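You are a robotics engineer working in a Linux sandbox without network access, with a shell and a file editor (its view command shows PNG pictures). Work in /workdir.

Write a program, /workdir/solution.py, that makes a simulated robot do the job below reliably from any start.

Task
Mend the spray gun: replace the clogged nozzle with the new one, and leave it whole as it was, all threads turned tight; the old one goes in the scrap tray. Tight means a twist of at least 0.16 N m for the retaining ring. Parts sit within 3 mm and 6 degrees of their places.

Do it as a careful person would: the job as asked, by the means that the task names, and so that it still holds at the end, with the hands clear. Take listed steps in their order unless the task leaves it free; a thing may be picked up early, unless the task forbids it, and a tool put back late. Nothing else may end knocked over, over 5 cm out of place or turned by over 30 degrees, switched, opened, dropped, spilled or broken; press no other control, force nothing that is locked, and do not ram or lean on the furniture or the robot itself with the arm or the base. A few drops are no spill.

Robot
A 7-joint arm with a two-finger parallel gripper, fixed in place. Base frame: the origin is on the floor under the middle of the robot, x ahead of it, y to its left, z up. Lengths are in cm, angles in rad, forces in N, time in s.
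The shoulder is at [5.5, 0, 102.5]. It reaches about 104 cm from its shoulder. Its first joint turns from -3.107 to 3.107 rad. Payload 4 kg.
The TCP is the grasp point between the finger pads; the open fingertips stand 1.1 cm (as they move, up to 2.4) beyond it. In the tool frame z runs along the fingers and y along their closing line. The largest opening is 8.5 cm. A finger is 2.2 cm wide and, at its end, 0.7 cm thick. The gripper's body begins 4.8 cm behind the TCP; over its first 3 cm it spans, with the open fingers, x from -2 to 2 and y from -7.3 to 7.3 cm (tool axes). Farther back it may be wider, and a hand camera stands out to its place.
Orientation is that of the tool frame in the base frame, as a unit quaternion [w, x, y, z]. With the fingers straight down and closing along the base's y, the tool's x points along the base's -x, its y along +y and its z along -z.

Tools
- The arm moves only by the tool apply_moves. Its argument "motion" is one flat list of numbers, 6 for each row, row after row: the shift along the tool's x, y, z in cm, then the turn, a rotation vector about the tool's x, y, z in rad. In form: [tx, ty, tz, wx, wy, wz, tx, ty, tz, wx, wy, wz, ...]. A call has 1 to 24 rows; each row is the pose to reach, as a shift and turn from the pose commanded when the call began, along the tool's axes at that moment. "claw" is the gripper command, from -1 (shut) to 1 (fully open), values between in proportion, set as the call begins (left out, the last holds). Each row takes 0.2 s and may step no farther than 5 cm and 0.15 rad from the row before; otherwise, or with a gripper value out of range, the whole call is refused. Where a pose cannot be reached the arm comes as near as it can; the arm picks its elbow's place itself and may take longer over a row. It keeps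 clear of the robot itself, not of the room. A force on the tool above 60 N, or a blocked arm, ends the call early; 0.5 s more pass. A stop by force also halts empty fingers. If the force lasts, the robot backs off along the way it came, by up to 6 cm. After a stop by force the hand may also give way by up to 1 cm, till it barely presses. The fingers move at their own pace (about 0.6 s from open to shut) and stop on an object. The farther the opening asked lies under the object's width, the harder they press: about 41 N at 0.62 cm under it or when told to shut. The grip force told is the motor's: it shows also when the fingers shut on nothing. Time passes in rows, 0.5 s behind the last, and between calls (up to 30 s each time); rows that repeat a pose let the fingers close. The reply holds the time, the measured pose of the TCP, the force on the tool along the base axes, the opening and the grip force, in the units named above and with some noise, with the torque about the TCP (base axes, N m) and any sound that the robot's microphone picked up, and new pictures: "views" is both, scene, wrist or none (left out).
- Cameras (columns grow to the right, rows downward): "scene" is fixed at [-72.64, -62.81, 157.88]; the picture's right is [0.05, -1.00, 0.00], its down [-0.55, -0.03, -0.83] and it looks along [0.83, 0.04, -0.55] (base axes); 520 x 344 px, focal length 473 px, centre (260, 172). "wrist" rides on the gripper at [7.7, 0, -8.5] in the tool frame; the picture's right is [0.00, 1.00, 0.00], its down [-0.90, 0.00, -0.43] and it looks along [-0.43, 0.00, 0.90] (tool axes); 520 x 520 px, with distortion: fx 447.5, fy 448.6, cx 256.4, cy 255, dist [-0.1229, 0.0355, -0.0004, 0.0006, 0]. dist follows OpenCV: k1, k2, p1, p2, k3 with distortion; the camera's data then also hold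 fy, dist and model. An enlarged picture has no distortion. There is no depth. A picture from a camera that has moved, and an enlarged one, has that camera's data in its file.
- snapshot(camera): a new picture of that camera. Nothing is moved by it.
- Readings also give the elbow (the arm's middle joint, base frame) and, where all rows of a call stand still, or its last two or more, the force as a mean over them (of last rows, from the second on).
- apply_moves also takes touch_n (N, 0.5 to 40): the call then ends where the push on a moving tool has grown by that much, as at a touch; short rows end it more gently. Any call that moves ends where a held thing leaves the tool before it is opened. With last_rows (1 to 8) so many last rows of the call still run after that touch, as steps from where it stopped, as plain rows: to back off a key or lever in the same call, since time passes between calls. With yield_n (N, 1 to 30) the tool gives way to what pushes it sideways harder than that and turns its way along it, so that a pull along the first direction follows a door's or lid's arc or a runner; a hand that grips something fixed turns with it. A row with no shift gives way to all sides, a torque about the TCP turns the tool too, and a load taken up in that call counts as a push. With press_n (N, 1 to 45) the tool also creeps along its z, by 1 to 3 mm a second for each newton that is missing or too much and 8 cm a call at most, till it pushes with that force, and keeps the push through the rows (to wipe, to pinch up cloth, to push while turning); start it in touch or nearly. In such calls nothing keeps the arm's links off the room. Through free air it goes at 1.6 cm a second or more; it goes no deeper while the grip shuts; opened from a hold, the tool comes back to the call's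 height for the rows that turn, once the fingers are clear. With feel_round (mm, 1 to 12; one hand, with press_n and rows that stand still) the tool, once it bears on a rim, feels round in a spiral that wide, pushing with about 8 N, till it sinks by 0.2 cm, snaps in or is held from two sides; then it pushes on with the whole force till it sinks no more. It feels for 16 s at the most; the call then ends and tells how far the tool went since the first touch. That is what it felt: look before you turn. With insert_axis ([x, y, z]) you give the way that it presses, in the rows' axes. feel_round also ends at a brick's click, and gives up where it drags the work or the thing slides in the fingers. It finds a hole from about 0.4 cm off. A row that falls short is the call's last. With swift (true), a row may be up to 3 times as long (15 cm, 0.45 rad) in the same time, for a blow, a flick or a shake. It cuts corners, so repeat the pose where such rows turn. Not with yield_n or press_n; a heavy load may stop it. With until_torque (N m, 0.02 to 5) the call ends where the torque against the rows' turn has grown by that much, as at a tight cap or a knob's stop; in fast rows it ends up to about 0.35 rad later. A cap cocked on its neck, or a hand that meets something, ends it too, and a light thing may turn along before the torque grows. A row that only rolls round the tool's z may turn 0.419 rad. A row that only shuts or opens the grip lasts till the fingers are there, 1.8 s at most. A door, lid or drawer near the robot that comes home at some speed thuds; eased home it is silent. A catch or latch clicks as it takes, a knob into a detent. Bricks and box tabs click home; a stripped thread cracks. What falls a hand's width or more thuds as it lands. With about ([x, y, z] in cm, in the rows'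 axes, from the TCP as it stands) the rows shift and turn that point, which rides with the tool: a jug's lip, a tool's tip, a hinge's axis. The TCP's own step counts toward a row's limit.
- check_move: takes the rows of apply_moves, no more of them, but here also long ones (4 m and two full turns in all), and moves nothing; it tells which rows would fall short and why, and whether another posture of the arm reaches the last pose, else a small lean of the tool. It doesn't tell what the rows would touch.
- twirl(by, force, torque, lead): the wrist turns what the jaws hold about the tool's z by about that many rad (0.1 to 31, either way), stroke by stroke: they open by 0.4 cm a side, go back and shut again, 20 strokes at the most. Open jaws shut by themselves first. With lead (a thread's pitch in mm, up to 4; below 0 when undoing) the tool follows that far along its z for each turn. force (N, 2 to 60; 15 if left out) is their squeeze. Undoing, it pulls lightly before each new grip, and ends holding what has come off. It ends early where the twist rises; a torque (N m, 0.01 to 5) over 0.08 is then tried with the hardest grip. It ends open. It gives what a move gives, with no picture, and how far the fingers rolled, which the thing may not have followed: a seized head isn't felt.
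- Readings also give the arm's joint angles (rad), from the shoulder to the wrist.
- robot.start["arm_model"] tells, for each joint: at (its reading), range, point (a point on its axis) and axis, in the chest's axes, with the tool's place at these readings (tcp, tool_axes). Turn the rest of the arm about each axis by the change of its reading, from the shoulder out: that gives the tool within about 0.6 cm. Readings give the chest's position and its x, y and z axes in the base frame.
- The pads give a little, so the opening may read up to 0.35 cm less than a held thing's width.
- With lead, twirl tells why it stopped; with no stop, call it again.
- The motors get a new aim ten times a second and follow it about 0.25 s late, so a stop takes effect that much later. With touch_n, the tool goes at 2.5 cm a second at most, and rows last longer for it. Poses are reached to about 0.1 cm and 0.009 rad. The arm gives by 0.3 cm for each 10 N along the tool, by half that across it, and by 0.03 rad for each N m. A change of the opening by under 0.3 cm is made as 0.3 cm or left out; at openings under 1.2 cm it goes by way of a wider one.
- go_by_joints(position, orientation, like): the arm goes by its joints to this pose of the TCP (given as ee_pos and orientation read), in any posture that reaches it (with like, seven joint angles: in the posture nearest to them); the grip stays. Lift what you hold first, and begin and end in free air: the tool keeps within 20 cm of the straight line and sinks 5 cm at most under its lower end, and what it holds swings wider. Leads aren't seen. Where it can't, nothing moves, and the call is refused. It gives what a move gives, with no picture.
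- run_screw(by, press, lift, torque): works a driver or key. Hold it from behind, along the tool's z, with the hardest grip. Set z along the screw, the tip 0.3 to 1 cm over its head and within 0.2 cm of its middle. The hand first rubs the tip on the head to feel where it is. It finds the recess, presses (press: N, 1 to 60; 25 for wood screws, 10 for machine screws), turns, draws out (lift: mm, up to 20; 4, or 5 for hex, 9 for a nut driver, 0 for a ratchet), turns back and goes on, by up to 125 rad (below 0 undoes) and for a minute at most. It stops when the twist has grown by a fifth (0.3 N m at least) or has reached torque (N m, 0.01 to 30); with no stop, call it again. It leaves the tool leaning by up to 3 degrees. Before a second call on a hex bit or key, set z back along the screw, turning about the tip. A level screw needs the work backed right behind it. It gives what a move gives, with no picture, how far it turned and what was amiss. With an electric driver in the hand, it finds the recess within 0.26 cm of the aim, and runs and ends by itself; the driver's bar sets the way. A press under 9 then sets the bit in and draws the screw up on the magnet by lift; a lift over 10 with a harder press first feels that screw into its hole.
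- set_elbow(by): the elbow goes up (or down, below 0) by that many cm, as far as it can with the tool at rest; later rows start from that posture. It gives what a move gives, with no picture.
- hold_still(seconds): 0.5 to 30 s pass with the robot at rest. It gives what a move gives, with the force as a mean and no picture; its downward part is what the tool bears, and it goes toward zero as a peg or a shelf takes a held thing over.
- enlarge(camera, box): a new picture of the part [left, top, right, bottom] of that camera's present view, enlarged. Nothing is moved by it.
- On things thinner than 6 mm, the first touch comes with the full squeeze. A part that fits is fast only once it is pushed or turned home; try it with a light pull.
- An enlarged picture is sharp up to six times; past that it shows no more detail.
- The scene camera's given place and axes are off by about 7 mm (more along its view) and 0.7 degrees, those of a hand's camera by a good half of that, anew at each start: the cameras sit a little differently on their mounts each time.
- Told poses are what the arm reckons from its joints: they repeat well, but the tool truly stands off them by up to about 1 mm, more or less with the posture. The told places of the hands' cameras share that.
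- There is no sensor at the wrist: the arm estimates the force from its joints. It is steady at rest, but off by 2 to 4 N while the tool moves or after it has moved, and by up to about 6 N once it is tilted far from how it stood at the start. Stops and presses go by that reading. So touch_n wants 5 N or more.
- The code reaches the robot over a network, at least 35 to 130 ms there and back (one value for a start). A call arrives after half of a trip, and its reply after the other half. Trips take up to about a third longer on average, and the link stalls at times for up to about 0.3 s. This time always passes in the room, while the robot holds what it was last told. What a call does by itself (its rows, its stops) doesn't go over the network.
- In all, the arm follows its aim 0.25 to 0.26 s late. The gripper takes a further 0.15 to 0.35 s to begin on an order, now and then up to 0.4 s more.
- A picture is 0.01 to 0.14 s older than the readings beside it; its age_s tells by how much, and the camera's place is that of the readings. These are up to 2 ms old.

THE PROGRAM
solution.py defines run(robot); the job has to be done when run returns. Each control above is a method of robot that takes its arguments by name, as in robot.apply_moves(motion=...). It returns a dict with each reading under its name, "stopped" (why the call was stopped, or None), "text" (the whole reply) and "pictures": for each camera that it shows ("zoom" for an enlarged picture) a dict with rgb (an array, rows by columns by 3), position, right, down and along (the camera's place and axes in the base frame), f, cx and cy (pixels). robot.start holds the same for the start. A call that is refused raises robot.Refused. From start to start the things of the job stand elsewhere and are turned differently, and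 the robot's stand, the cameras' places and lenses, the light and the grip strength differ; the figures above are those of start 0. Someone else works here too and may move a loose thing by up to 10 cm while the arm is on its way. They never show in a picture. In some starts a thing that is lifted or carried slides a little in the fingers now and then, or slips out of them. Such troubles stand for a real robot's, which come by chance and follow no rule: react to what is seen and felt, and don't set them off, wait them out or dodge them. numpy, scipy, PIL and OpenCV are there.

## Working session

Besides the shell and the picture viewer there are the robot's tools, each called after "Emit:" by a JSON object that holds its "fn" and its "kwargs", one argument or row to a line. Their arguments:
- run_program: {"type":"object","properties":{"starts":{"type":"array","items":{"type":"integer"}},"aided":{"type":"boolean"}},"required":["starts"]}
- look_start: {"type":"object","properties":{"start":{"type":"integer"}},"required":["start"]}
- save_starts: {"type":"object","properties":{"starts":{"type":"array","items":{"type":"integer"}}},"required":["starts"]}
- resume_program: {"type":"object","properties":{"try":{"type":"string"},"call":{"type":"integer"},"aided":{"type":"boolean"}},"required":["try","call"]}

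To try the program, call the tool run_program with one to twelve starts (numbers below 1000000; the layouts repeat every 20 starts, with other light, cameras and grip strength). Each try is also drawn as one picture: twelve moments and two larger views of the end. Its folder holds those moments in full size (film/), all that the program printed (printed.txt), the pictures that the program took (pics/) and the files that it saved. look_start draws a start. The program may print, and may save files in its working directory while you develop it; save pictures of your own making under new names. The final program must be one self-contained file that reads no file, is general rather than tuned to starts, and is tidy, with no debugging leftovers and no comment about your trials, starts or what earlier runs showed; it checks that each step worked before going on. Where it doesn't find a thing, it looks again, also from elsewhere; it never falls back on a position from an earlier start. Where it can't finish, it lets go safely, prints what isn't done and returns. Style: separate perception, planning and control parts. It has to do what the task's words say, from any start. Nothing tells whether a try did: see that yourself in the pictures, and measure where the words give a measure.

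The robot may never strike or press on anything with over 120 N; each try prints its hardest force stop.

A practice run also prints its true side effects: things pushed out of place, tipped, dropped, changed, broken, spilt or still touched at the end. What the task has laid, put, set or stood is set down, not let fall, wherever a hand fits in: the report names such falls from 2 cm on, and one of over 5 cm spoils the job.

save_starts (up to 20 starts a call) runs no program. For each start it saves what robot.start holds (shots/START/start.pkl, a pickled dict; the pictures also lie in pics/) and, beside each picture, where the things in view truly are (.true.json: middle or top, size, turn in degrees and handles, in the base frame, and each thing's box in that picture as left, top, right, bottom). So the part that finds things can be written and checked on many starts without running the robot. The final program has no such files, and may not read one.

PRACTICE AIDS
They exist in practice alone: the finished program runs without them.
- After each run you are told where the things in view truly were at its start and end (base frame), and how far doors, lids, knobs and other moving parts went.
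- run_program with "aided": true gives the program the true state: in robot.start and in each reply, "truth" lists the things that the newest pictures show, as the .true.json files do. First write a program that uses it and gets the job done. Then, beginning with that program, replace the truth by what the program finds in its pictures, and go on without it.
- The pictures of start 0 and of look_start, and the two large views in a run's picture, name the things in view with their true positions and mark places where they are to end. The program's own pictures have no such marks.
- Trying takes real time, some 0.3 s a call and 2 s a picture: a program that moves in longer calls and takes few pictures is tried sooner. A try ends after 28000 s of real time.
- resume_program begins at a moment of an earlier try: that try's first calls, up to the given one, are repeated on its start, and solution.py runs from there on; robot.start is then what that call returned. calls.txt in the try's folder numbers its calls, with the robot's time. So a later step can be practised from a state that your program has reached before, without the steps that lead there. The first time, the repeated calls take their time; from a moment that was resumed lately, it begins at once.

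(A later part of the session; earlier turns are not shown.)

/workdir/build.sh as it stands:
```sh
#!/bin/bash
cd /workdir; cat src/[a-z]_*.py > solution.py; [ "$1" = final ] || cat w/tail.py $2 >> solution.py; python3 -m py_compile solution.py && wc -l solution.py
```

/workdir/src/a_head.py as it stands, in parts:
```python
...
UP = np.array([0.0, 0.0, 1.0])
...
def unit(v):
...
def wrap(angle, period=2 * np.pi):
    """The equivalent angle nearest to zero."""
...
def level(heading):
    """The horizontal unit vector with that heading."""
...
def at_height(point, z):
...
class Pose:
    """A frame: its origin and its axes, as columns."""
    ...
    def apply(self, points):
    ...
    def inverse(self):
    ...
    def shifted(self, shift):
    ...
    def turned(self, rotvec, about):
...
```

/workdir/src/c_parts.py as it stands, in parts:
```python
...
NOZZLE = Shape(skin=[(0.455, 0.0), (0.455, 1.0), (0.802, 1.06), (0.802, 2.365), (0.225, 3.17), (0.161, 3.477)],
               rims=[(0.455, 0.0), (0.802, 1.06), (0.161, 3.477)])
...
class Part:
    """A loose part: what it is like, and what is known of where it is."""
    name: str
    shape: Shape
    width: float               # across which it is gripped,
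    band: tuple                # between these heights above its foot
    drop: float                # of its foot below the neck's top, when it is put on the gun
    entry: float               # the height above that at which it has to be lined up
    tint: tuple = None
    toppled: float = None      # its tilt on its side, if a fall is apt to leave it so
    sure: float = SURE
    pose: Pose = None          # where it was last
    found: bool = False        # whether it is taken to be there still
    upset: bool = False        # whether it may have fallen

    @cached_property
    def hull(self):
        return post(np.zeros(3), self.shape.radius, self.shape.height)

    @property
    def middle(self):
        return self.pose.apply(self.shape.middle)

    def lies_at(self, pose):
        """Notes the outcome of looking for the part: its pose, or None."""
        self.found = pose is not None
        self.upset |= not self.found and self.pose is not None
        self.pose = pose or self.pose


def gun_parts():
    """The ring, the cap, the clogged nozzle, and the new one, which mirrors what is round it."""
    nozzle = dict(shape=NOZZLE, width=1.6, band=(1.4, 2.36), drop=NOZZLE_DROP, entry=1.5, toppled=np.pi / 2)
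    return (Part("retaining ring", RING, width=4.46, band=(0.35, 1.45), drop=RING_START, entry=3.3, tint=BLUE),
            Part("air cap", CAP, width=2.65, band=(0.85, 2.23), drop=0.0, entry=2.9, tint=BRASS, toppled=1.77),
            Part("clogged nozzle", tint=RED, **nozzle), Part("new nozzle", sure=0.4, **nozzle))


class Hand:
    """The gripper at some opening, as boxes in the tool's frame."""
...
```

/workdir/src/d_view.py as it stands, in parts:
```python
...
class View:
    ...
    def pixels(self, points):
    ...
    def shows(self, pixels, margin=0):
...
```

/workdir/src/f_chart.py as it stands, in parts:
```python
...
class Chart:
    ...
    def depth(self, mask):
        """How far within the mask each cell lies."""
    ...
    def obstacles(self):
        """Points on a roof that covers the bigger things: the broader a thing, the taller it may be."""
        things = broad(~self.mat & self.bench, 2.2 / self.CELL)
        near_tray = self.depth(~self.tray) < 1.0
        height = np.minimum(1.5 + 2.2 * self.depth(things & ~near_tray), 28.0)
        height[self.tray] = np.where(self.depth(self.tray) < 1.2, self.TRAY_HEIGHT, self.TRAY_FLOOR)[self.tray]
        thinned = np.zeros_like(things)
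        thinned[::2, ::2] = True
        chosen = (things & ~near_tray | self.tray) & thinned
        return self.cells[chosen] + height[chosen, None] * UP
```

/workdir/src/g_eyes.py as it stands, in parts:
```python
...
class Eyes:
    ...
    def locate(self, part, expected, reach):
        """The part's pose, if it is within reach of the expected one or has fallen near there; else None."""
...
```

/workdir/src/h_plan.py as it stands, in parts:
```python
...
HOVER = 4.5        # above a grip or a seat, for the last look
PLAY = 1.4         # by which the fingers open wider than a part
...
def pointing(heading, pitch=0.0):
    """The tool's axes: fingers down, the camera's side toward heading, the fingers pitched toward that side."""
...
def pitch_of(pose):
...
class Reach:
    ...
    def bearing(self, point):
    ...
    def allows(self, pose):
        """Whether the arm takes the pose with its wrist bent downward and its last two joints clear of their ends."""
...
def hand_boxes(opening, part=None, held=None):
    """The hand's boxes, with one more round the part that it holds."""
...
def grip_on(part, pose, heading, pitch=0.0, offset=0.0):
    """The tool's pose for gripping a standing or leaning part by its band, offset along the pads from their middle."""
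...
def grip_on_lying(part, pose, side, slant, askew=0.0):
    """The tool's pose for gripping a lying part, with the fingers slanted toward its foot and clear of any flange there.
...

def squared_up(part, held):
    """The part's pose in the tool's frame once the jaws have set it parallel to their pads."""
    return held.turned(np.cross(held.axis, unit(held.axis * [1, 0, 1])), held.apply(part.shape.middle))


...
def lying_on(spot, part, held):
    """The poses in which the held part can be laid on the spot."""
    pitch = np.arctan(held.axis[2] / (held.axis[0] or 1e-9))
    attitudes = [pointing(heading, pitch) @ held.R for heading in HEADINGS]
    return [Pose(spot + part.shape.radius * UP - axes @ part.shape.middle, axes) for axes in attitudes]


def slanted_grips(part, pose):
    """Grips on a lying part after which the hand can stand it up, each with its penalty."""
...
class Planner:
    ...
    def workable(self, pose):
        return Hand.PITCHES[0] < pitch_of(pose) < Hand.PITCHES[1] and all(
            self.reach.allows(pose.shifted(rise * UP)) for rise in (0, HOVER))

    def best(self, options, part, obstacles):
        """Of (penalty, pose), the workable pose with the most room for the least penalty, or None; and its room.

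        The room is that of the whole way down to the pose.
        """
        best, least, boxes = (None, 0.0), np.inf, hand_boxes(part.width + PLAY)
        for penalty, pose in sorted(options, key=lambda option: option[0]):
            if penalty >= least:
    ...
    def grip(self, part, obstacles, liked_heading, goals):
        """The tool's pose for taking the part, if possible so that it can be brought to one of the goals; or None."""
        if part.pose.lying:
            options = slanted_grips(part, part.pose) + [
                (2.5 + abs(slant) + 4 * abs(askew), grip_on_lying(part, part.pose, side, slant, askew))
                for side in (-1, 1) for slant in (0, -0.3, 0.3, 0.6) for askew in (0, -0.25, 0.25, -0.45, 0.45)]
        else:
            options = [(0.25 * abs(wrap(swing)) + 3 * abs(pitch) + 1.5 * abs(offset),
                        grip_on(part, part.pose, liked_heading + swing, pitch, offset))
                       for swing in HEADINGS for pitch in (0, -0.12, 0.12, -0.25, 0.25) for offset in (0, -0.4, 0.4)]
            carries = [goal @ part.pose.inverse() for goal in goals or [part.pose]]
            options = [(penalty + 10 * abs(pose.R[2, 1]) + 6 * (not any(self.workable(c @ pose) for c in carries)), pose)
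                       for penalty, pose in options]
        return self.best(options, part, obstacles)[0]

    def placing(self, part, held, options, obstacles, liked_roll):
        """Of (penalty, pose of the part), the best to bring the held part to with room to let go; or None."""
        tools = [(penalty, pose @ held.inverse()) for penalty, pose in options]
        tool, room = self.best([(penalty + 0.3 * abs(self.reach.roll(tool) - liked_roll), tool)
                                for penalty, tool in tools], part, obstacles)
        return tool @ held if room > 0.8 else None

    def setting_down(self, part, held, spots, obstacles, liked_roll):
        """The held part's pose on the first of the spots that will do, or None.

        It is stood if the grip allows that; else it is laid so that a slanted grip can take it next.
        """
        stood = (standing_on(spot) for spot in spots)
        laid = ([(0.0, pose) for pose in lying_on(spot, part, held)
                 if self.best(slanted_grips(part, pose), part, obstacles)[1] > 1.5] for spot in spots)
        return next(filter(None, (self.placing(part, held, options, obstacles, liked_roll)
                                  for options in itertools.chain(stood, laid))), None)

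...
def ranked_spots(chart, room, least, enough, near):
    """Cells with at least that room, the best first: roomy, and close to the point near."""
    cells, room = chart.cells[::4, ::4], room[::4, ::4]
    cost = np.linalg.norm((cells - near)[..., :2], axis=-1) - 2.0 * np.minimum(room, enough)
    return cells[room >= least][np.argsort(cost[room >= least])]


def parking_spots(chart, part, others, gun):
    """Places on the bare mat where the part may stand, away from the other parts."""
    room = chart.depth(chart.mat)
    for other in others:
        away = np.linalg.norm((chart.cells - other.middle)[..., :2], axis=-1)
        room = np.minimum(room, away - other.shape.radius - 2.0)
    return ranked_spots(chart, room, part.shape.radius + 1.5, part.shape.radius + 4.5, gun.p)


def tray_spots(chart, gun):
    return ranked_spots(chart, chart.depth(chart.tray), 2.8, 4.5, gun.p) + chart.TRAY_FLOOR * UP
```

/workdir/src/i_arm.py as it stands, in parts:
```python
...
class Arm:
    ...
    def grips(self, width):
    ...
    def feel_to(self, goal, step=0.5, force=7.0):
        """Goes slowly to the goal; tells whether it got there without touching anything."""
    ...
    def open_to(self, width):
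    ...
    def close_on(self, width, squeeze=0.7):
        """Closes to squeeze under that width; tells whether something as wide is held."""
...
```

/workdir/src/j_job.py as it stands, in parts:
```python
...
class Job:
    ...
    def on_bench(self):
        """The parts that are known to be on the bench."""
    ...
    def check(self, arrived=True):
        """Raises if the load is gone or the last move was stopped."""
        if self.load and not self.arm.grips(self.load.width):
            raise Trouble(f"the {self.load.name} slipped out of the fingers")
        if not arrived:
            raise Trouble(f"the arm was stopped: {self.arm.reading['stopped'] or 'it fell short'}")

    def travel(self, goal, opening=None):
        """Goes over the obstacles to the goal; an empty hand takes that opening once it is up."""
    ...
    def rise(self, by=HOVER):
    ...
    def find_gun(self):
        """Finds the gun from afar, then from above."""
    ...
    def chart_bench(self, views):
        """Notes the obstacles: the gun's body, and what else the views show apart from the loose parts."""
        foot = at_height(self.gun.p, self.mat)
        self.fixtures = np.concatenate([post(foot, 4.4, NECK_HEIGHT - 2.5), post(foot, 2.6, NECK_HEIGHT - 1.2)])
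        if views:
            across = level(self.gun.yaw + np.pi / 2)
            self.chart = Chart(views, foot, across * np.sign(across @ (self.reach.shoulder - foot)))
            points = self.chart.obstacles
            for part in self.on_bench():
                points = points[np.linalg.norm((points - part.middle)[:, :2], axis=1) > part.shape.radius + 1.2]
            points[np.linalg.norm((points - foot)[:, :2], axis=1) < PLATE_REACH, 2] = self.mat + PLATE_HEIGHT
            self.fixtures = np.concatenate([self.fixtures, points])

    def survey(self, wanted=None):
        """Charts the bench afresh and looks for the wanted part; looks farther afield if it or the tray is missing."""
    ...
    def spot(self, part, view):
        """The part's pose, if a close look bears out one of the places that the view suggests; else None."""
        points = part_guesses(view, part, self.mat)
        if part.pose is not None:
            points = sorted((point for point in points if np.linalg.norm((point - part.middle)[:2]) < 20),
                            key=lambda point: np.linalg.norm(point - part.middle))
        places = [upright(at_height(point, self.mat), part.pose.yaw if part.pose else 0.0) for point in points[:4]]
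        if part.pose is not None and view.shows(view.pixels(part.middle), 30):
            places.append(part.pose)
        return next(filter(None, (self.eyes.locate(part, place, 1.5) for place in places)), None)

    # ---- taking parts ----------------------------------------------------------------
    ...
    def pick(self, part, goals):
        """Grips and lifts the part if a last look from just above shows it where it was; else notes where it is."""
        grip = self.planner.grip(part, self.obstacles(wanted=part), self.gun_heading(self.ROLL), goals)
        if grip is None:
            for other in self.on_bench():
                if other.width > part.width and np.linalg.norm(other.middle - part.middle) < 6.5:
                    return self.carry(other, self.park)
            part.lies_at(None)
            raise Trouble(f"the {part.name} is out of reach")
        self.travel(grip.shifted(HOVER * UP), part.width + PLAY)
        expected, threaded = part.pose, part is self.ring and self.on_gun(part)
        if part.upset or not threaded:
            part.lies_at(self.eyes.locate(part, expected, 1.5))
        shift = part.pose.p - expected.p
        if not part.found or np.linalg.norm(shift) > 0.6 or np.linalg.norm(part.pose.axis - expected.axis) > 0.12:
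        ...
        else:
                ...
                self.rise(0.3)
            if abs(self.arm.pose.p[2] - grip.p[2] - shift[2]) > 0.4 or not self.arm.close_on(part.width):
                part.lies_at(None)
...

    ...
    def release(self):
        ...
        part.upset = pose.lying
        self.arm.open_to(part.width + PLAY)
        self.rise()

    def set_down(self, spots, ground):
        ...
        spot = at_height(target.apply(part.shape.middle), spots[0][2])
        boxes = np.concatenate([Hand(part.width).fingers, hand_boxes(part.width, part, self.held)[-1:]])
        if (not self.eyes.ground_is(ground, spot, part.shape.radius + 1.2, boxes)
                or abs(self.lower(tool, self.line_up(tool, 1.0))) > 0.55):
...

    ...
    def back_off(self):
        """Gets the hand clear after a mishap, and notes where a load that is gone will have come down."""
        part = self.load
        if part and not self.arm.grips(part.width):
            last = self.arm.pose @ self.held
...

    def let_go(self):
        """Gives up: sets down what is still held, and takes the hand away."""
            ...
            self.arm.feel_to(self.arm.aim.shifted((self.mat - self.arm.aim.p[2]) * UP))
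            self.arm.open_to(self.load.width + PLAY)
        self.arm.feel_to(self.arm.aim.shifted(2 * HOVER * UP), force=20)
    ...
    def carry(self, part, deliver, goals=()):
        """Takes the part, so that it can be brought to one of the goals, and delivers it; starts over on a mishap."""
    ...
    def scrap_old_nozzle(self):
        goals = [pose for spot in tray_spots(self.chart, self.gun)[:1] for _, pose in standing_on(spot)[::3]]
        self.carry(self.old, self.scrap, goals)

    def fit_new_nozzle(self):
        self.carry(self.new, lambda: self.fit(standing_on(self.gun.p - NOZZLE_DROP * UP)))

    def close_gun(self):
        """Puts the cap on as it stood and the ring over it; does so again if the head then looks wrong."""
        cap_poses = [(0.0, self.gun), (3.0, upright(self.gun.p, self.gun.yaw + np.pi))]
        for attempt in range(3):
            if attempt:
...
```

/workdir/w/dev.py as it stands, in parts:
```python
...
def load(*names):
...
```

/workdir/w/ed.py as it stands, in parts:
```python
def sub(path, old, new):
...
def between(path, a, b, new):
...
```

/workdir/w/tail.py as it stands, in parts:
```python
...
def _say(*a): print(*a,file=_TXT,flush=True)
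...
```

View /workdir/runs/031_start138/pics/184_wrist.png

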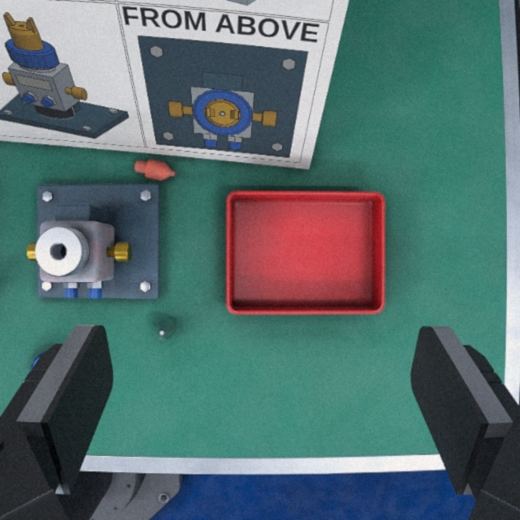

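```bash
cd /workdir; cat > w/slips.py <<'E'
import glob,re,sys,pickle,numpy as np
for d in sorted(glob.glob('/workdir/runs/0*')):
    n=int(d.split('/')[-1][:3])
    if n<int(sys.argv[1]) or n in (21,22,24,26): continue
    try: t=open(d+'/printed.txt').read()
    except: continue
    if 'slipped' not in t: continue
    L=[l for l in open(d+'/trace.txt') if l[0].isdigit()]
    for i,l in enumerate(L):
        if 'back_off' in l and 'back_off' not in L[i-1]:
            p=L[i-1]; w=p.split()
            # time since last grip
            j=i-1
            while j>0 and 'claw' not in L[j]: j-=1
            m=re.search(r'\[([-\d., ]+)\] \[',p); m0=re.search(r'\[([-\d., ]+)\] \[',L[j])
            t1=re.search(r't=([\d.]+)',p); t0=re.search(r't=([\d.]+)',L[j])
            print(d.split('/')[-1],w[0],w[2][-45:],m and m.group(1),'from',m0 and m0.group(1),'dt',t1 and round(float(t1.group(1))-float(t0.group(1)),1),p.rstrip()[-70:])
E
python3 w/slips.py 13 | cut -c1-220
```

```text
018_start0 39 apply_moves 39.03, -49.62, 81.09 from 39.03, -49.62, 81.09 dt 0.0  {'claw': -0.79} [39.03, -49.62, 81.09] [1.0, -0.2, 0.4] 0.08 0.88 0.1
018_start0 61 apply_moves 38.58, -50.36, 81.09 from 38.58, -50.36, 81.09 dt 0.0  {'claw': -0.79} [38.58, -50.36, 81.09] [1.1, -2.8, 0.7] 0.01 0.88 0.0
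018_start0 83 apply_moves 39.26, -49.85, 81.05 from 39.26, -49.85, 81.05 dt 0.0  {'claw': -0.79} [39.26, -49.85, 81.05] [0.7, 1.6, 2.0] -0.05 0.88 0.1
018_start0 105 apply_moves 38.47, -49.64, 81.11 from 38.47, -49.64, 81.11 dt 0.0  {'claw': -0.79} [38.47, -49.64, 81.11] [2.0, 1.3, 2.0] -0.08 0.92 0.1
018_start0 211 carry/take/pick 24.21, -54.42, 81.08 from 24.25, -54.37, 76.59 dt 2.8 {'touch_n': 20} [24.21, -54.42, 81.08] [1.8, 0.7, 1.3] -0.01 1.53 30.5
018_start0 318 carry/take/pick 23.16, -55.4, 81.12 from 23.25, -55.49, 76.86 dt 2.8  {'touch_n': 20} [23.16, -55.4, 81.12] [1.1, 0.2, 2.2] -0.02 1.56 29.6
018_start0 332 carry/take/park/set_down/lower 24.32, -54.38, 78.11 from 23.25, -55.49, 76.86 dt 20.3 eld thing left the tool; the commanded pose is now the measured one')]
018_start0 433 carry/take/pick 20.29, -58.45, 81.1 from 20.3, -58.44, 76.58 dt 2.8 {'touch_n': 20} [20.29, -58.45, 81.1] [-0.1, -1.3, 1.2] 0.03 1.53 30.8
018_start3 39 apply_moves 26.11, -32.95, 81.09 from 26.11, -32.95, 81.09 dt 0.0 1 {'claw': -0.79} [26.11, -32.95, 81.09] [0.0, 1.1, 0.0] 0.17 0.94 0.0
018_start3 59 apply_moves 25.73, -32.2, 81.12 from 25.73, -32.2, 81.12 dt 0.0  1 {'claw': -0.79} [25.73, -32.2, 81.12] [0.8, 0.0, 1.3] 0.11 0.86 0.0
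018_start3 80 apply_moves 25.69, -32.26, 81.12 from 25.69, -32.26, 81.12 dt 0.0  {'claw': -0.79} [25.69, -32.26, 81.12] [-0.5, 1.1, 1.5] 0.05 0.94 0.0
018_start3 181 carry/take/pick 20.2, -37.2, 81.15 from 20.2, -37.25, 76.61 dt 2.8  {'touch_n': 20} [20.2, -37.2, 81.15] [-0.1, 1.6, 0.3] -0.02 1.51 30.0
018_start3 284 carry/take/pick 23.2, -34.19, 81.09 from 23.21, -34.2, 76.65 dt 2.8 'touch_n': 20} [23.2, -34.19, 81.09] [-0.5, -0.3, 1.2] -0.06 1.51 29.6
018_start3 323 carry/take/pick 23.24, -34.18, 81.08 from 23.22, -34.22, 76.58 dt 2.9 eld thing left the tool; the commanded pose is now the measured one')]
018_start3 364 carry/take/pick 36.28, -31.28, 81.06 from 36.23, -31.23, 76.54 dt 2.8 eld thing left the tool; the commanded pose is now the measured one')]
019_start0 39 apply_moves 39.04, -49.59, 81.15 from 39.04, -49.59, 81.15 dt 0.0 1 {'claw': -0.79} [39.04, -49.59, 81.15] [0.8, 1.1, 1.1] 0.06 0.88 0.1
019_start0 81 carry/take/pick 22.2, -54.88, 78.58 from 22.3, -54.89, 76.61 dt 1.3 eld thing left the tool; the commanded pose is now the measured one')]
019_start0 144 apply_moves 27.48, -51.17, 81.34 from 27.48, -51.17, 81.34 dt 0.0 1 {'claw': -0.79} [27.48, -51.17, 81.34] [1.0, 0.7, 2.2] 0.03 0.95 0.1
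019_start0 252 carry/take/pick 23.29, -54.39, 81.27 from 23.26, -54.36, 76.78 dt 2.8 {'touch_n': 20} [23.29, -54.39, 81.27] [0.0, 1.5, 1.2] -0.05 1.56 29.8
020_start0 41 apply_moves 39.01, -49.64, 81.15 from 39.01, -49.64, 81.15 dt 0.0  {'claw': -0.79} [39.01, -49.64, 81.15] [0.2, 1.9, 0.3] -0.09 0.88 0.0
020_start0 82 carry/take/pick 21.3, -54.29, 81.14 from 21.31, -54.25, 76.59 dt 2.6 eld thing left the tool; the commanded pose is now the measured one')]
020_start0 132 apply_moves 36.32, -52.4, 81.26 from 36.32, -52.4, 81.26 dt 0.0 1 {'claw': -0.79} [36.32, -52.4, 81.26] [1.5, 1.8, 3.0] -0.02 0.95 0.0
020_start0 204 apply_moves 23.23, -55.41, 81.24 from 23.23, -55.41, 81.24 dt 0.0  {'claw': -0.79} [23.23, -55.41, 81.24] [0.2, -0.6, 3.8] 0.02 0.85 0.0
020_start0 281 apply_moves 23.19, -55.36, 81.18 from 23.19, -55.36, 81.18 dt 0.0 {'claw': -0.79} [23.19, -55.36, 81.18] [-0.5, 0.5, 1.2] -0.02 0.88 0.0
020_start0 302 carry/take/pick/rise 25.7, -54.74, 80.17 from 22.51, -55.43, 82.37 dt 11.4 ise apply_moves 2  [25.7, -54.74, 80.17] [1.9, 1.8, 5.2] 0.29 3.03 0.2
020_start0 320 carry/take/pick/rise 25.63, -54.72, 79.91 from 18.11, -68.96, 102.05 dt 12.1 se apply_moves 2  [25.63, -54.72, 79.91] [1.1, 1.2, 2.2] 0.28 3.03 0.0
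020_start0 337 carry/take/pick/rise 25.56, -54.48, 77.71 from 18.15, -69.14, 101.9 dt 12.9 se apply_moves 2  [25.56, -54.48, 77.71] [2.0, 3.4, 2.8] 0.39 3.03 0.0
023_start0 96 carry/take/pick 30.29, -61.48, 89.01 from 30.35, -61.46, 85.83 dt 1.9 eld thing left the tool; the commanded pose is now the measured one')]
023_start0 132 carry/take/pick 30.29, -48.49, 80.6 from 30.32, -48.48, 77.15 dt 1.9 eld thing left the tool; the commanded pose is now the measured one')]
023_start0 154 apply_moves 12.15, -62.39, 77.93 from 12.15, -62.39, 77.93 dt 0.0 {'claw': -0.54} [12.15, -62.39, 77.93] [-2.1, 1.1, 4.6] 0.22 3.33 41.2
023_start0 200 apply_moves 28.44, -45.77, 78.19 from 28.44, -45.77, 78.19 dt 0.0 'claw': -0.54} [28.44, -45.77, 78.19] [-1.3, 1.4, 5.5] -0.03 2.45 23.3
023_start0 228 survey/spot/locate/zoom None from 28.44, -45.77, 78.19 dt None e 0 None None  [('3.48 times; it has an f, cx and cy of its own', '')]
023_start3 89 carry/take/pick 30.42, -40.29, 90.31 from 30.35, -40.25, 85.88 dt 2.7 eld thing left the tool; the commanded pose is now the measured one')]
023_start3 125 apply_moves 17.22, -36.71, 77.91 from 17.22, -36.71, 77.91 dt 0.0 'claw': -0.54} [17.22, -36.71, 77.91] [-0.9, 1.7, 3.9] -0.21 3.31 39.9
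023_start3 166 travel 26.74, -25.73, 81.08 from 27.31, -25.29, 77.18 dt 6.7 4 at its end (1 is at the shoulder); short by 0.1 cm and 0.087 rad)')]
023_start3 194 survey/spot/locate/zoom None from 27.31, -25.29, 77.18 dt None e 0 None None  [('3.52 times; it has an f, cx and cy of its own', '')]
027_start101 102 apply_moves 23.27, -54.82, 91.93 from 23.27, -54.82, 91.93 dt 0.0 'claw': -0.54} [23.27, -54.82, 91.93] [-0.9, 0.7, -0.2] -0.06 1.93 0.0
027_start101 125 apply_moves 23.22, -54.2, 91.62 from 23.22, -54.2, 91.62 dt 0.0 1 {'claw': -0.54} [23.22, -54.2, 91.62] [-1.0, 1.3, 2.7] 0.05 1.93 0.0
027_start101 148 apply_moves 23.01, -54.53, 91.98 from 23.01, -54.53, 91.98 dt 0.0 {'claw': -0.54} [23.01, -54.53, 91.98] [-0.4, 1.0, 0.0] -0.15 1.93 0.0
027_start101 176 apply_moves 23.37, -54.34, 91.59 from 23.37, -54.34, 91.59 dt 0.0  {'claw': -0.54} [23.37, -54.34, 91.59] [0.3, -0.2, 0.6] 0.23 1.96 0.2
027_start101 194 carry/park/set_down/hold_over/travel 11.34, -52.48, 87.67 from 23.35, -54.42, 85.81 dt 5.2 eld thing left the tool; the commanded pose is now the measured one')]
027_start101 236 apply_moves 23.61, -54.47, 91.76 from 23.61, -54.47, 91.76 dt 0.0 {'claw': -0.79} [23.61, -54.47, 91.76] [-1.0, 0.5, -0.1] 0.07 0.92 0.1
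027_start101 290 apply_moves 23.12, -54.53, 90.87 from 23.12, -54.53, 90.87 dt 0.0 {'claw': -0.79} [23.12, -54.53, 90.87] [0.0, -0.9, -0.2] 0.06 0.92 0.0
027_start101 310 carry/take/survey/look None from 23.24, -54.43, 89.83 dt None k snapshot  {'camera': 'wrist'} None None 0 None None  [('taken', '')]
028_start120 87 carry/park/set_down/lower 24.48, -52.56, 77.08 from 30.36, -61.55, 84.61 dt 25.8 anded pose now lies on the row's line, as far along as the tool got")]
028_start120 154 it_new_nozzle/carry/fit/seat/hold_over/travel 30.36, -61.45, 89.84 from 39.09, -49.67, 77.81 dt 4.8 eld thing left the tool; the commanded pose is now the measured one')]
028_start120 166 fit_new_nozzle/carry/take/pick/locate/zoom None from 18.14, -69.0, 101.99 dt None e 0 None None  [('2.10 times; it has an f, cx and cy of its own', '')]
028_start124 98 carry/park/set_down/hold_over/travel 24.44, -43.07, 88.13 from 19.8, -50.91, 85.68 dt 4.5 eld thing left the tool; the commanded pose is now the measured one')]
028_start124 116 carry/take/pick 26.32, -45.71, 76.78 from 26.32, -45.71, 76.78 dt 0.0 'claw': -0.54} [26.32, -45.71, 76.78] [0.4, -1.3, 1.2] -0.12 3.32 28.7
028_start124 136 carry/take/pick 26.47, -45.61, 76.74 from 26.47, -45.61, 76.74 dt 0.0 claw': -0.54} [26.47, -45.61, 76.74] [-0.8, -0.4, 1.6] -0.05 3.36 29.0
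028_start126 79 carry/park/set_down/hold_over/travel 27.1, -42.74, 88.97 from 34.05, -50.86, 84.68 dt 15.2 eld thing left the tool; the commanded pose is now the measured one')]
028_start126 137 scrap_old_nozzle/carry/take/pick 34.12, -50.86, 87.85 from 34.05, -50.82, 85.25 dt 1.6 eld thing left the tool; the commanded pose is now the measured one')]
029_start134 134 fit_new_nozzle/carry/take/pick 31.05, -30.65, 82.16 from 31.05, -30.72, 77.73 dt 3.0 eld thing left the tool; the commanded pose is now the measured one')]
029_start134 152 it_new_nozzle/carry/fit/seat/hold_over/travel 30.75, -38.27, 85.83 from 31.15, -30.54, 77.8 dt 4.0 eld thing left the tool; the commanded pose is now the measured one')]
029_start135 95 carry/take/pick 26.95, -36.8, 88.13 from 26.99, -36.85, 85.71 dt 1.6 eld thing left the tool; the commanded pose is now the measured one')]
029_start138 111 scrap_old_nozzle/carry/take/pick 16.36, -54.31, 88.68 from 16.36, -54.36, 85.45 dt 2.0 eld thing left the tool; the commanded pose is now the measured one')]
029_start138 161 close_gun/carry/take/pick 22.31, -44.31, 81.32 from 22.3, -44.32, 77.29 dt 2.3 eld thing left the tool; the commanded pose is now the measured one')]
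029_start139 98 carry/take/pick 23.36, -54.49, 89.56 from 23.36, -54.52, 85.77 dt 2.1 eld thing left the tool; the commanded pose is now the measured one')]
029_start140 98 carry/take/pick 30.33, -61.66, 88.47 from 30.29, -61.72, 85.93 dt 1.5 eld thing left the tool; the commanded pose is now the measured one')]
029_start140 114 carry/take/pick 30.41, -61.57, 88.89 from 30.4, -61.57, 85.86 dt 1.8 eld thing left the tool; the commanded pose is now the measured one')]
029_start140 130 carry/take/pick 30.54, -61.62, 90.46 from 30.57, -61.61, 85.86 dt 2.9 eld thing left the tool; the commanded pose is now the measured one')]
029_start143 90 carry/park/set_down/hold_over/travel 18.44, -38.23, 89.76 from 30.45, -40.33, 85.82 dt 4.7 eld thing left the tool; the commanded pose is now the measured one')]
029_start143 235 se_gun/carry/screw_ring/seat/hold_over/travel 36.36, -29.34, 89.16 from 36.35, -29.35, 76.58 dt 4.2 eld thing left the tool; the commanded pose is now the measured one')]
030_start130 132 fit_new_nozzle/carry/take/pick 17.61, -55.84, 80.05 from 17.6, -55.83, 77.81 dt 1.5 eld thing left the tool; the commanded pose is now the measured one')]
030_start130 168 close_gun/carry/fit/seat/hold_over/travel 10.13, -60.76, 87.74 from 10.22, -60.7, 77.18 dt 4.2 eld thing left the tool; the commanded pose is now the measured one')]
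030_start130 802 close_gun/carry/take/pick 23.12, -61.61, 89.44 from 23.23, -61.59, 85.91 dt 2.1 eld thing left the tool; the commanded pose is now the measured one')]
030_start134 371 close_gun/carry/take/pick 30.34, -47.33, 88.47 from 30.39, -47.33, 84.55 dt 7.8 eld thing left the tool; the commanded pose is now the measured one')]
031_start130 99 carry/take/pick 22.99, -61.59, 89.57 from 23.08, -61.56, 85.84 dt 2.2 eld thing left the tool; the commanded pose is now the measured one')]
031_start130 171 close_gun/carry/take/pick 10.29, -60.64, 80.4 from 10.29, -60.65, 77.18 dt 1.9 eld thing left the tool; the commanded pose is now the measured one')]
031_start130 218 /carry/screw_ring/seat/hold_over/in_hand/zoom None from 29.22, -50.66, 76.62 dt None e 0 None None  [('1.67 times; it has an f, cx and cy of its own', '')]
031_start130 226 se_gun/carry/screw_ring/seat/hold_over/travel 10.95, -69.05, 101.97 from 29.22, -50.66, 76.62 dt 30.5 4 at its end (1 is at the shoulder); short by 0.1 cm and 0.087 rad)')]
031_start130 234 se_gun/carry/screw_ring/seat/hold_over/travel 10.93, -69.06, 102.1 from 29.22, -50.66, 76.62 dt 41.1 4 at its end (1 is at the shoulder); short by 0.1 cm and 0.105 rad)')]
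031_start130 242 se_gun/carry/screw_ring/seat/hold_over/travel 10.98, -69.09, 101.98 from 29.22, -50.66, 76.62 dt 51.8 4 at its end (1 is at the shoulder); short by 0.1 cm and 0.105 rad)')]
031_start130 250 se_gun/carry/screw_ring/seat/hold_over/travel 10.98, -69.1, 101.91 from 29.22, -50.66, 76.62 dt 62.5 4 at its end (1 is at the shoulder); short by 0.1 cm and 0.105 rad)')]
031_start134 178 se_gun/carry/screw_ring/seat/hold_over/travel 22.28, -40.36, 89.04 from 22.26, -40.33, 76.52 dt 4.5 eld thing left the tool; the commanded pose is now the measured one')]
031_start134 393 close_gun/carry/screw_ring/seat/rise 30.56, -46.12, 88.55 from 28.82, -31.41, 76.55 dt 239.7  apply_moves 3  [30.56, -46.12, 88.55] [0.6, -0.8, 2.3] 0.05 4.35 23.1
031_start138 108 scrap_old_nozzle/carry/take/pick 16.36, -54.37, 89.44 from 16.33, -54.39, 85.34 dt 2.4 eld thing left the tool; the commanded pose is now the measured one')]
031_start138 128 scrap_old_nozzle/carry/take/survey/look None from 16.3, -54.41, 89.9 dt None k snapshot  {'camera': 'wrist'} None None 0 None None  [('taken', '')]
031_start138 136 scrap_old_nozzle/carry/survey/look None from 16.3, -54.41, 89.9 dt None k snapshot  {'camera': 'wrist'} None None 0 None None  [('taken', '')]
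031_start138 144 scrap_old_nozzle/carry/survey/look None from 16.3, -54.41, 89.9 dt None k snapshot  {'camera': 'wrist'} None None 0 None None  [('taken', '')]
031_start138 152 scrap_old_nozzle/carry/survey/look None from 16.3, -54.41, 89.9 dt None k snapshot  {'camera': 'wrist'} None None 0 None None  [('taken', '')]
032_start127 69 carry/take/pick 34.0, -43.88, 89.93 from 33.96, -43.83, 84.72 dt 8.6 eld thing left the tool; the commanded pose is now the measured one')]
034_start152 172 close_gun/carry/take/pick 17.84, -44.94, 79.27 from 17.85, -44.9, 76.46 dt 1.7 eld thing left the tool; the commanded pose is now the measured one')]
```

```bash
cd /workdir; cat > w/last.py <<'E'
import pickle,sys,numpy as np,cv2
tiles=[]
for r,name in [a.split(':') for a in sys.argv[1:]]:
    L=pickle.load(open(f'/workdir/runs/{r}/log.pkl','rb'))
    best=None
    for n,kw,res in L:
        if n=='snapshot' and 'wrist' in res['pictures']:
            for t in res.get('truth',[]):
                if t['name'].startswith(name) and 'centre' in t and t['tilt']>20:
                    p=res['pictures']['wrist']; R=np.column_stack([p[k] for k in('right','down','along')]); l=(np.array(t['centre'])-p['position'])@R
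                    u=l[:2]/l[2]*p['f']+[p['cx'],p['cy']]
                    if best is None or np.linalg.norm(u-260)<=best[0]+5: best=(np.linalg.norm(u-260),u,p['rgb'],t)
    if best is None: print(r,'none'); continue
    print(r,best[3]['centre'],best[3]['yaw'],best[3]['tilt'])
    u=best[1]; im=best[2].copy(); cv2.circle(im,tuple(int(x) for x in u),30,(255,0,255),1); cv2.putText(im,r,(5,20),0,0.6,(255,255,0),2); tiles.append(im)
while len(tiles)%3: tiles.append(np.zeros_like(tiles[0]))
cv2.imwrite('/workdir/w/m.png',np.vstack([np.hstack(tiles[i:i+3]) for i in range(0,len(tiles),3)])[...,::-1])
E
python3 w/last.py 024_start10:new 024_start13:new 024_start7:new 021_start5:new 022_start8:clogged 026_start16:clogged
```

```text
024_start10 none
024_start13 [23.7, -52.6, 74.8] -118.0 90
024_start7 [40.2, -35.8, 74.8] -89.0 90
021_start5 none
022_start8 [24.1, -59.1, 74.8] 8.0 90
026_start16 [18.6, -50.0, 74.8] 38.0 90
```

View /workdir/w/m.png

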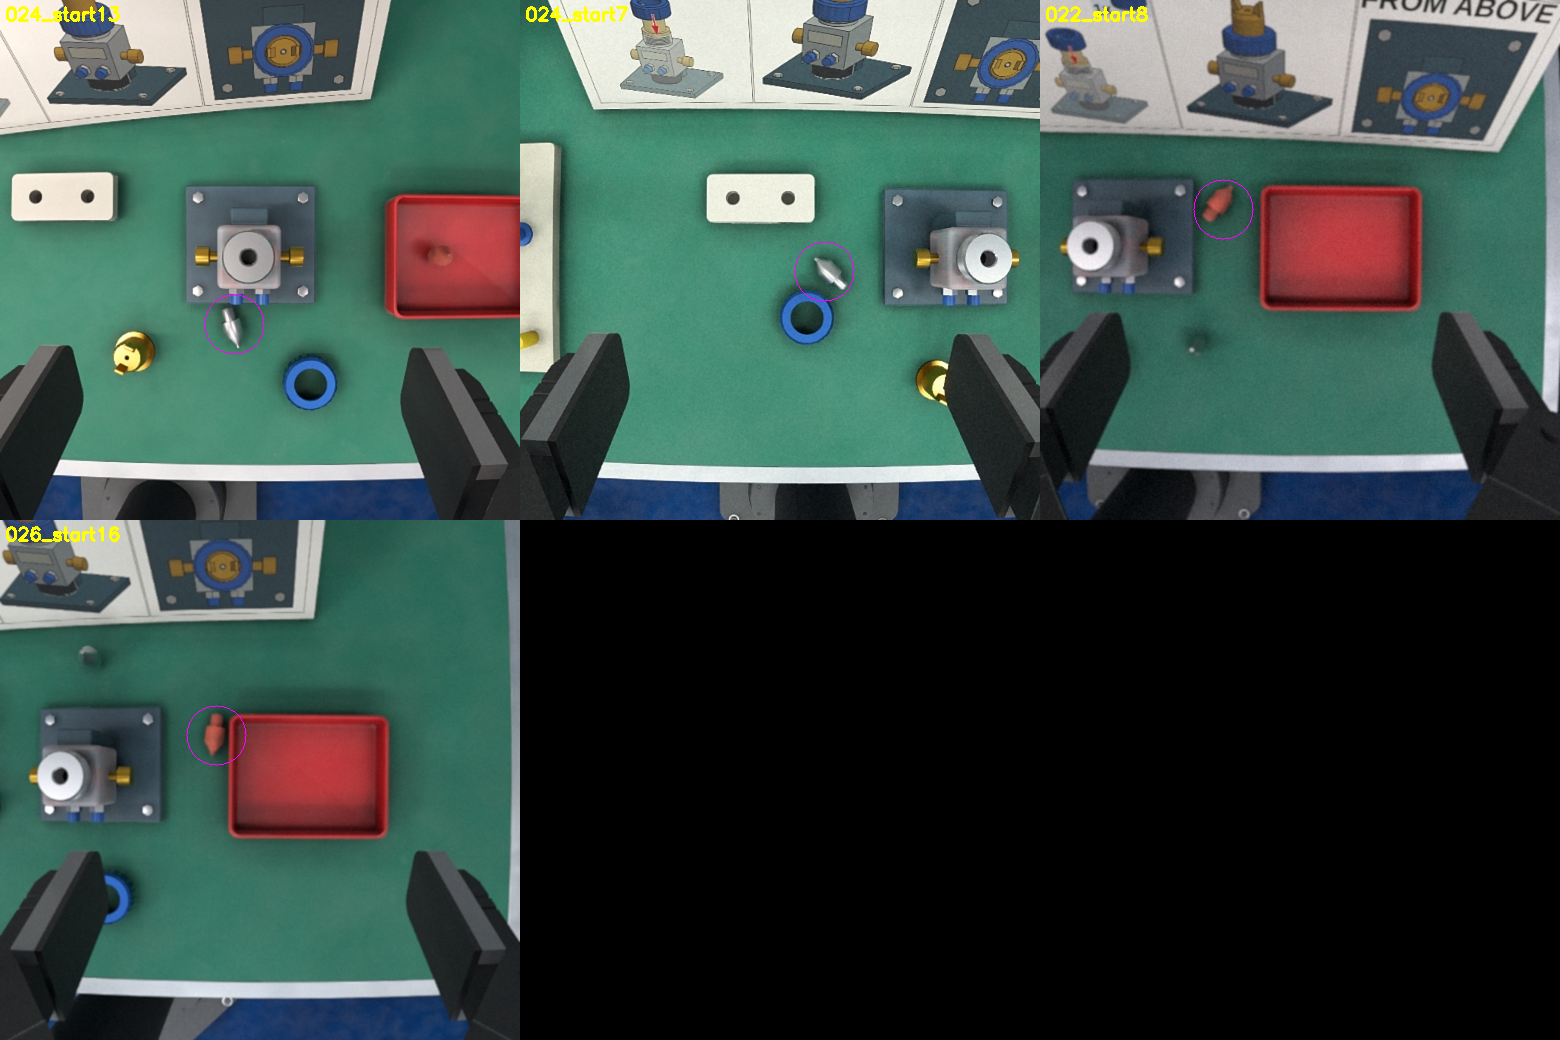

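```bash
cd /workdir/w; cat ed.py; cat > e1.py <<'E'
from ed import *
# --- parts
sub('c_parts.py','''    def lies_at(self, pose):''','''    def span(self, held):
        """How wide it is between the fingers, with that pose in the tool's frame."""
        return self.shape.height if endwise(held) else self.width

    def lies_at(self, pose):''')
sub('c_parts.py','''def gun_parts():''','''def endwise(held):
    """Whether a part with that pose in the tool's frame has its two ends toward the fingers."""
    return abs(held.axis[1]) > 0.9


def gun_parts():''')
# --- chart
sub('f_chart.py','''    @cached_property
    def obstacles(self):
        """Points on a roof that covers the bigger things: the broader a thing, the taller it may be."""
''','''    def distance(self, point):
        return np.linalg.norm((self.cells - point)[..., :2], axis=-1)

    def in_tray(self, point):
        return self.depth(self.tray).flat[self.distance(point).argmin()] > 0.8

    def obstacles(self, parts):
        """Points on a roof over the tray and the bigger things, but for these parts: the broader, the taller."""
''')
sub('f_chart.py','''        thinned = np.zeros_like(things)
''','''        for part in parts:
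            things &= self.distance(part.middle) > part.shape.radius + 1.2
        thinned = np.zeros_like(things)
''')
# --- planning
sub('h_plan.py','''def squared_up(part, held):
    """The part's pose in the tool's frame once the jaws have set it parallel to their pads."""
    return held.turned(np.cross(held.axis, unit(held.axis * [1, 0, 1])), held.apply(part.shape.middle))
''','''def grip_on_ends(part, side, offset):
    """The tool's pose for gripping a lying part by its two ends, offset along the pads from their middle."""
    axes = pointing(np.arctan2(*part.pose.axis[1::-1]) + side * np.pi / 2)
    return Pose(part.middle - axes @ [offset, 0, Hand(part.shape.height).tip - part.shape.radius + 0.2], axes)


def squared_up(part, held):
    """The part's pose in the tool's frame once the jaws have set it true to their pads."""
    axis = unit(held.axis * ([0, 1, 0] if endwise(held) else [1, 0, 1]))
    return held.turned(np.cross(held.axis, axis), held.apply(part.shape.middle))
''')
sub('h_plan.py','''    pitch = np.arctan(held.axis[2] / (held.axis[0] or 1e-9))
''','''    pitch = 0.0 if endwise(held) else wrap(np.arctan2(held.axis[2], held.axis[0]), np.pi)
''')
sub('h_plan.py','''        return Hand.PITCHES[0] < pitch_of(pose) < Hand.PITCHES[1] and all(
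            self.reach.allows(pose.shifted(rise * UP)) for rise in (0, HOVER))

    def best(self, options, part, obstacles):
        """Of (penalty, pose), the workable pose with the most room for the least penalty, or None; and its room.

        The room is that of the whole way down to the pose.
        """
        best, least, boxes = (None, 0.0), np.inf, hand_boxes(part.width + PLAY)
''','''        return (Hand.PITCHES[0] < pitch_of(pose) < Hand.PITCHES[1] and abs(pose.R[2, 1]) < 0.75
                and all(self.reach.allows(pose.shifted(rise * UP)) for rise in (0, HOVER)))

    def best(self, options, width, obstacles):
        """Of (penalty, pose), the workable pose with the most room for the least penalty, or None; and its room.

        The room is that of the whole way down to the pose, with the fingers open round something of that width.
        """
        best, least, boxes = (None, 0.0), np.inf, hand_boxes(width + PLAY)
''')
between('h_plan.py','''        if part.pose.lying:
            options = slanted''','''    def placing(''','''        if part.pose.lying:
            return self.grip_lying(part, obstacles)
        options = [(0.25 * abs(wrap(swing)) + 3 * abs(pitch) + 1.5 * abs(offset),
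                    grip_on(part, part.pose, liked_heading + swing, pitch, offset))
                   for swing in HEADINGS for pitch in (0, -0.12, 0.12, -0.25, 0.25) for offset in (0, -0.4, 0.4)]
        carries = [goal @ part.pose.inverse() for goal in goals or [part.pose]]
        options = [(penalty + 10 * abs(pose.R[2, 1]) + 6 * (not any(self.workable(c @ pose) for c in carries)), pose)
                   for penalty, pose in options]
        return self.best(options, part.width, obstacles)[0]

    def grip_lying(self, part, obstacles):
        """The tool's pose for taking a lying part by its sides, or a nozzle that lies along a wall by its ends; or None."""
        by_sides = slanted_grips(part, part.pose) + [
            (2.5 + abs(slant) + 4 * abs(askew), grip_on_lying(part, part.pose, side, slant, askew))
            for side in (-1, 1) for slant in (0, -0.3, 0.3, 0.6) for askew in (0, -0.25, 0.25, -0.45, 0.45)]
        by_ends = [(abs(offset), grip_on_ends(part, side, offset))
                   for side in (-1, 1) for offset in (0, -0.4, 0.4, -0.75, 0.75) if part.shape is NOZZLE]
        return self.best(by_sides, part.width, obstacles)[0] or self.best(by_ends, part.shape.height, obstacles)[0]

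''')
sub('h_plan.py','''for penalty, tool in tools], part, obstacles)''','''for penalty, tool in tools], part.span(held), obstacles)''')
sub('h_plan.py','''slanted_grips(part, pose), part, obstacles)''','''slanted_grips(part, pose), part.width, obstacles)''')
sub('h_plan.py','''    cells, room = chart.cells[::4, ::4], room[::4, ::4]
    cost = np.linalg.norm((cells - near)[..., :2], axis=-1) - 2.0 * np.minimum(room, enough)
''','''    cells, room = chart.cells[::4, ::4], room[::4, ::4]
    cost = chart.distance(near)[::4, ::4] - 2.0 * np.minimum(room, enough)
''')
sub('h_plan.py','''        away = np.linalg.norm((chart.cells - other.middle)[..., :2], axis=-1)
        room = np.minimum(room, away - other.shape.radius - 2.0)
''','''        room = np.minimum(room, chart.distance(other.middle) - other.shape.radius - 2.0)
''')
sub('h_plan.py','''def tray_spots(chart, gun):
    return ranked_spots(chart, chart.depth(chart.tray), 2.8, 4.5, gun.p) + chart.TRAY_FLOOR * UP
''','''def tray_spots(chart, gun):
    return ranked_spots(chart, chart.depth(chart.tray), 2.8, 4.5, gun.p) + chart.TRAY_FLOOR * UP


def tray_grid(chart, gun):
    """Points spread over the tray's floor, so that close looks at them take in all of it."""
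    grid = []
    for spot in tray_spots(chart, gun):
        if all(np.linalg.norm(spot - other) > 2.9 for other in grid):
            grid.append(spot)
    return grid
''')
# --- job
sub('j_job.py','''not self.arm.grips(self.load.width):''','''not self.arm.grips(self.load.span(self.held)):''')
sub('j_job.py','''            points = self.chart.obstacles
            for part in self.on_bench():
                points = points[np.linalg.norm((points - part.middle)[:, :2], axis=1) > part.shape.radius + 1.2]
''','''            points = self.chart.obstacles(self.on_bench())
''')
sub('j_job.py','''        if part.pose is not None and view.shows(view.pixels(part.middle), 30):
            places.append(part.pose)
        return next(filter(None, (self.eyes.locate(part, place, 1.5) for place in places)), None)
''','''        if part.pose is not None:
            places.append(part.pose)
        if part is self.old:
            places += map(upright, tray_grid(self.chart, self.gun))
        places = [place for place in places if view.shows(view.pixels(place.p), 30)]
        return next(filter(None, (self.eyes.locate(part, place, 1.5) for place in places)), None)
''')
sub('j_job.py','''        self.travel(grip.shifted(HOVER * UP), part.width + PLAY)
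''','''        width = part.span(grip.inverse() @ part.pose)
        self.travel(grip.shifted(HOVER * UP), width + PLAY)
''')
sub('j_job.py','''not self.arm.close_on(part.width):''','''not self.arm.close_on(width):''')
sub('j_job.py','''        self.arm.open_to(part.width + PLAY)
        self.rise()''','''        self.arm.open_to(part.span(self.held) + PLAY)
        self.rise()''')
sub('j_job.py','''        boxes = np.concatenate([Hand(part.width).fingers, hand_boxes(part.width, part, self.held)[-1:]])
''','''        boxes = np.concatenate([Hand(self.arm.opening).fingers, hand_boxes(self.arm.opening, part, self.held)[-1:]])
''')
sub('j_job.py','''if part and not self.arm.grips(part.width):''','''if part and not self.arm.grips(part.span(self.held)):''')
sub('j_job.py','''            self.arm.open_to(self.load.width + PLAY)''','''            self.arm.open_to(self.arm.opening + PLAY)''')
sub('j_job.py','''        self.carry(self.old, self.scrap, goals)
''','''        try:
            self.carry(self.old, self.scrap, goals)
        except Trouble:
            self.back_off()
            if self.load is None:
                self.survey(self.old)
            if self.load or not self.chart.in_tray(self.old.middle):
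                raise
''')
E
python3 e1.py; cd ..; ./build.sh; cat w/x_topple.py
```

```text
def sub(path, old, new):
    path='/workdir/src/'+path+'.py'
    s=open(path).read(); assert s.count(old)==1,(path,old,s.count(old)); open(path,'w').write(s.replace(old,new))
def between(path, a, b, new):
    path='/workdir/src/'+path+'.py'
    s=open(path).read(); i=s.index(a); j=s.index(b,i) if b else len(s); open(path,'w').write(s[:i]+new+s[j:])
1646 solution.py
def _scenario(robot):
    job=Job(robot); job.find_gun(); job.survey(job.new)
    rng=np.random.default_rng(int(abs(job.gun.p[0])*100)+1)
    job.carry(job.new,lambda:None)
    for k in range(4):
        arm=job.arm
        h=job.reach.bearing(arm.pose.p)+rng.uniform(-2,2)
        pose=Pose(arm.aim.p,pointing(h,rng.choice([-0.3,0.3])))
        try:
            if job.reach.allows(pose): job.travel(pose)
            arm.move(arm.aim.shifted(-1.2*UP)); arm.open_to(3.0); arm.open_to(0.9)
        except Trouble as e: print('real',e)
        _say('#### DROPPED',k); t=arm.reading['time']
        try:
            job.back_off(); job.survey()
            job.carry(job.new,lambda:job.measure_only())
            print(k,'ok',round(arm.reading['time']-t),np.round(job.held.axis,2))
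        except Trouble as e:
            print(k,'failed',e); break
    job.let_go()
def _m(self): self.held=self.eyes.in_hand(self.load,self.held) or self.held
Job.measure_only=_m
_run=_scenario
Job.TRIES=3Traceback (most recent call last):
  File "/workdir/w/e1.py", line 3, in <module>
    sub('c_parts.py','''    def lies_at(self, pose):''','''    def span(self, held):
    ~~~^^^^^^^^^^^^^^^^^^^^^^^^^^^^^^^^^^^^^^^^^^^^^^^^^^^^^^^^^^^^^^^^^^^^^^^^^^^^^
            """How wide it is between the fingers, with that pose in the tool's frame."""
            ^^^^^^^^^^^^^^^^^^^^^^^^^^^^^^^^^^^^^^^^^^^^^^^^^^^^^^^^^^^^^^^^^^^^^^^^^^^^^
            return self.shape.height if endwise(held) else self.width
            ^^^^^^^^^^^^^^^^^^^^^^^^^^^^^^^^^^^^^^^^^^^^^^^^^^^^^^^^^
    
    
        def lies_at(self, pose):''')
        ^^^^^^^^^^^^^^^^^^^^^^^^^^^^
  File "/workdir/w/ed.py", line 3, in sub
    s=open(path).read(); assert s.count(old)==1,(path,old,s.count(old)); open(path,'w').write(s.replace(old,new))
      ~~~~^^^^^^
FileNotFoundError: [Errno 2] No such file or directory: '/workdir/src/c_parts.py.py'
```

```bash
cd /workdir/w; python3 - <<'E'
s=open('e1.py').read()
import re
s=re.sub(r"\('([a-z]_[a-z]+)\.py'",r"('\1'",s)
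s=s.replace('''\'\'\'        if part.pose is not None:
            places.append(part.pose)
        if part is self.old:
            places += map(upright, tray_grid(self.chart, self.gun))
        places = [place for place in places if view.shows(view.pixels(place.p), 30)]
''','''\'\'\'        likely = [part.pose] if part.pose else []
        if part is self.old:
            likely += map(upright, tray_grid(self.chart, self.gun))
        places += [place for place in likely if view.shows(view.pixels(place.p), 30)]
''')
open('e1.py','w').write(s)
E
python3 e1.py; cat > x_tray.py <<'E'
# the clogged nozzle is lost in the tray or laid along a wall
def _scenario(robot):
    job=Job(robot); job.find_gun(); job.survey(job.new)
    rng=np.random.default_rng(int(abs(job.gun.p[0])*100)+_SEED)
    job.carry(job.ring,job.park); job.carry(job.cap,job.park)
    arm=job.arm; along=level(job.gun.yaw); across=level(job.gun.yaw+np.pi/2)
    for k,kind in enumerate(_KINDS):
        try:
            job.carry(job.old,lambda:None)
            cells=job.chart.cells[job.chart.tray]; c=cells.mean(axis=0); ha=np.ptp(cells@along)/2; hc=np.ptp(cells@across)/2
            sg=np.sign((job.gun.p-c)@along)
            if kind=='in':
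                p=c+along*rng.uniform(-3,3)+across*rng.uniform(-2,2)+UP*rng.uniform(6,10); h=job.reach.bearing(p)+rng.uniform(-1,1); pitch=rng.choice([0,0.2])
            else:
                p=c+along*sg*(ha+rng.uniform(1.0,1.6))+across*rng.uniform(-3,3)+UP*6.5
                h=job.reach.bearing(p)+wrap(job.gun.yaw+np.pi/2-job.reach.bearing(p),np.pi); pitch=rng.choice([-0.45,0.45])
            tool=Pose(p,pointing(h,pitch)); tool=tool.shifted(at_height(p-(tool@job.held).apply(NOZZLE.middle),0))
            job.travel(tool.shifted(5*UP)); arm.feel_to(tool)
            arm.open_to(2.2); arm.open_to(0.9)
        except Trouble as e: print('real',e)
        _say('#### DROPPED',k); t=arm.reading['time']
        try:
            job.back_off(); job.survey()
            job.scrap_old_nozzle()
            print(k,kind,'ok',round(arm.reading['time']-t),np.round(job.old.middle,1))
        except Trouble as e:
            print(k,kind,'failed',e); break
    job.let_go()
_run=_scenario
_SEED=1; _KINDS=['wall','in','wall','in']
E
cd ..; ./build.sh dev w/x_tray.py
```

```text
1721 solution.py
```

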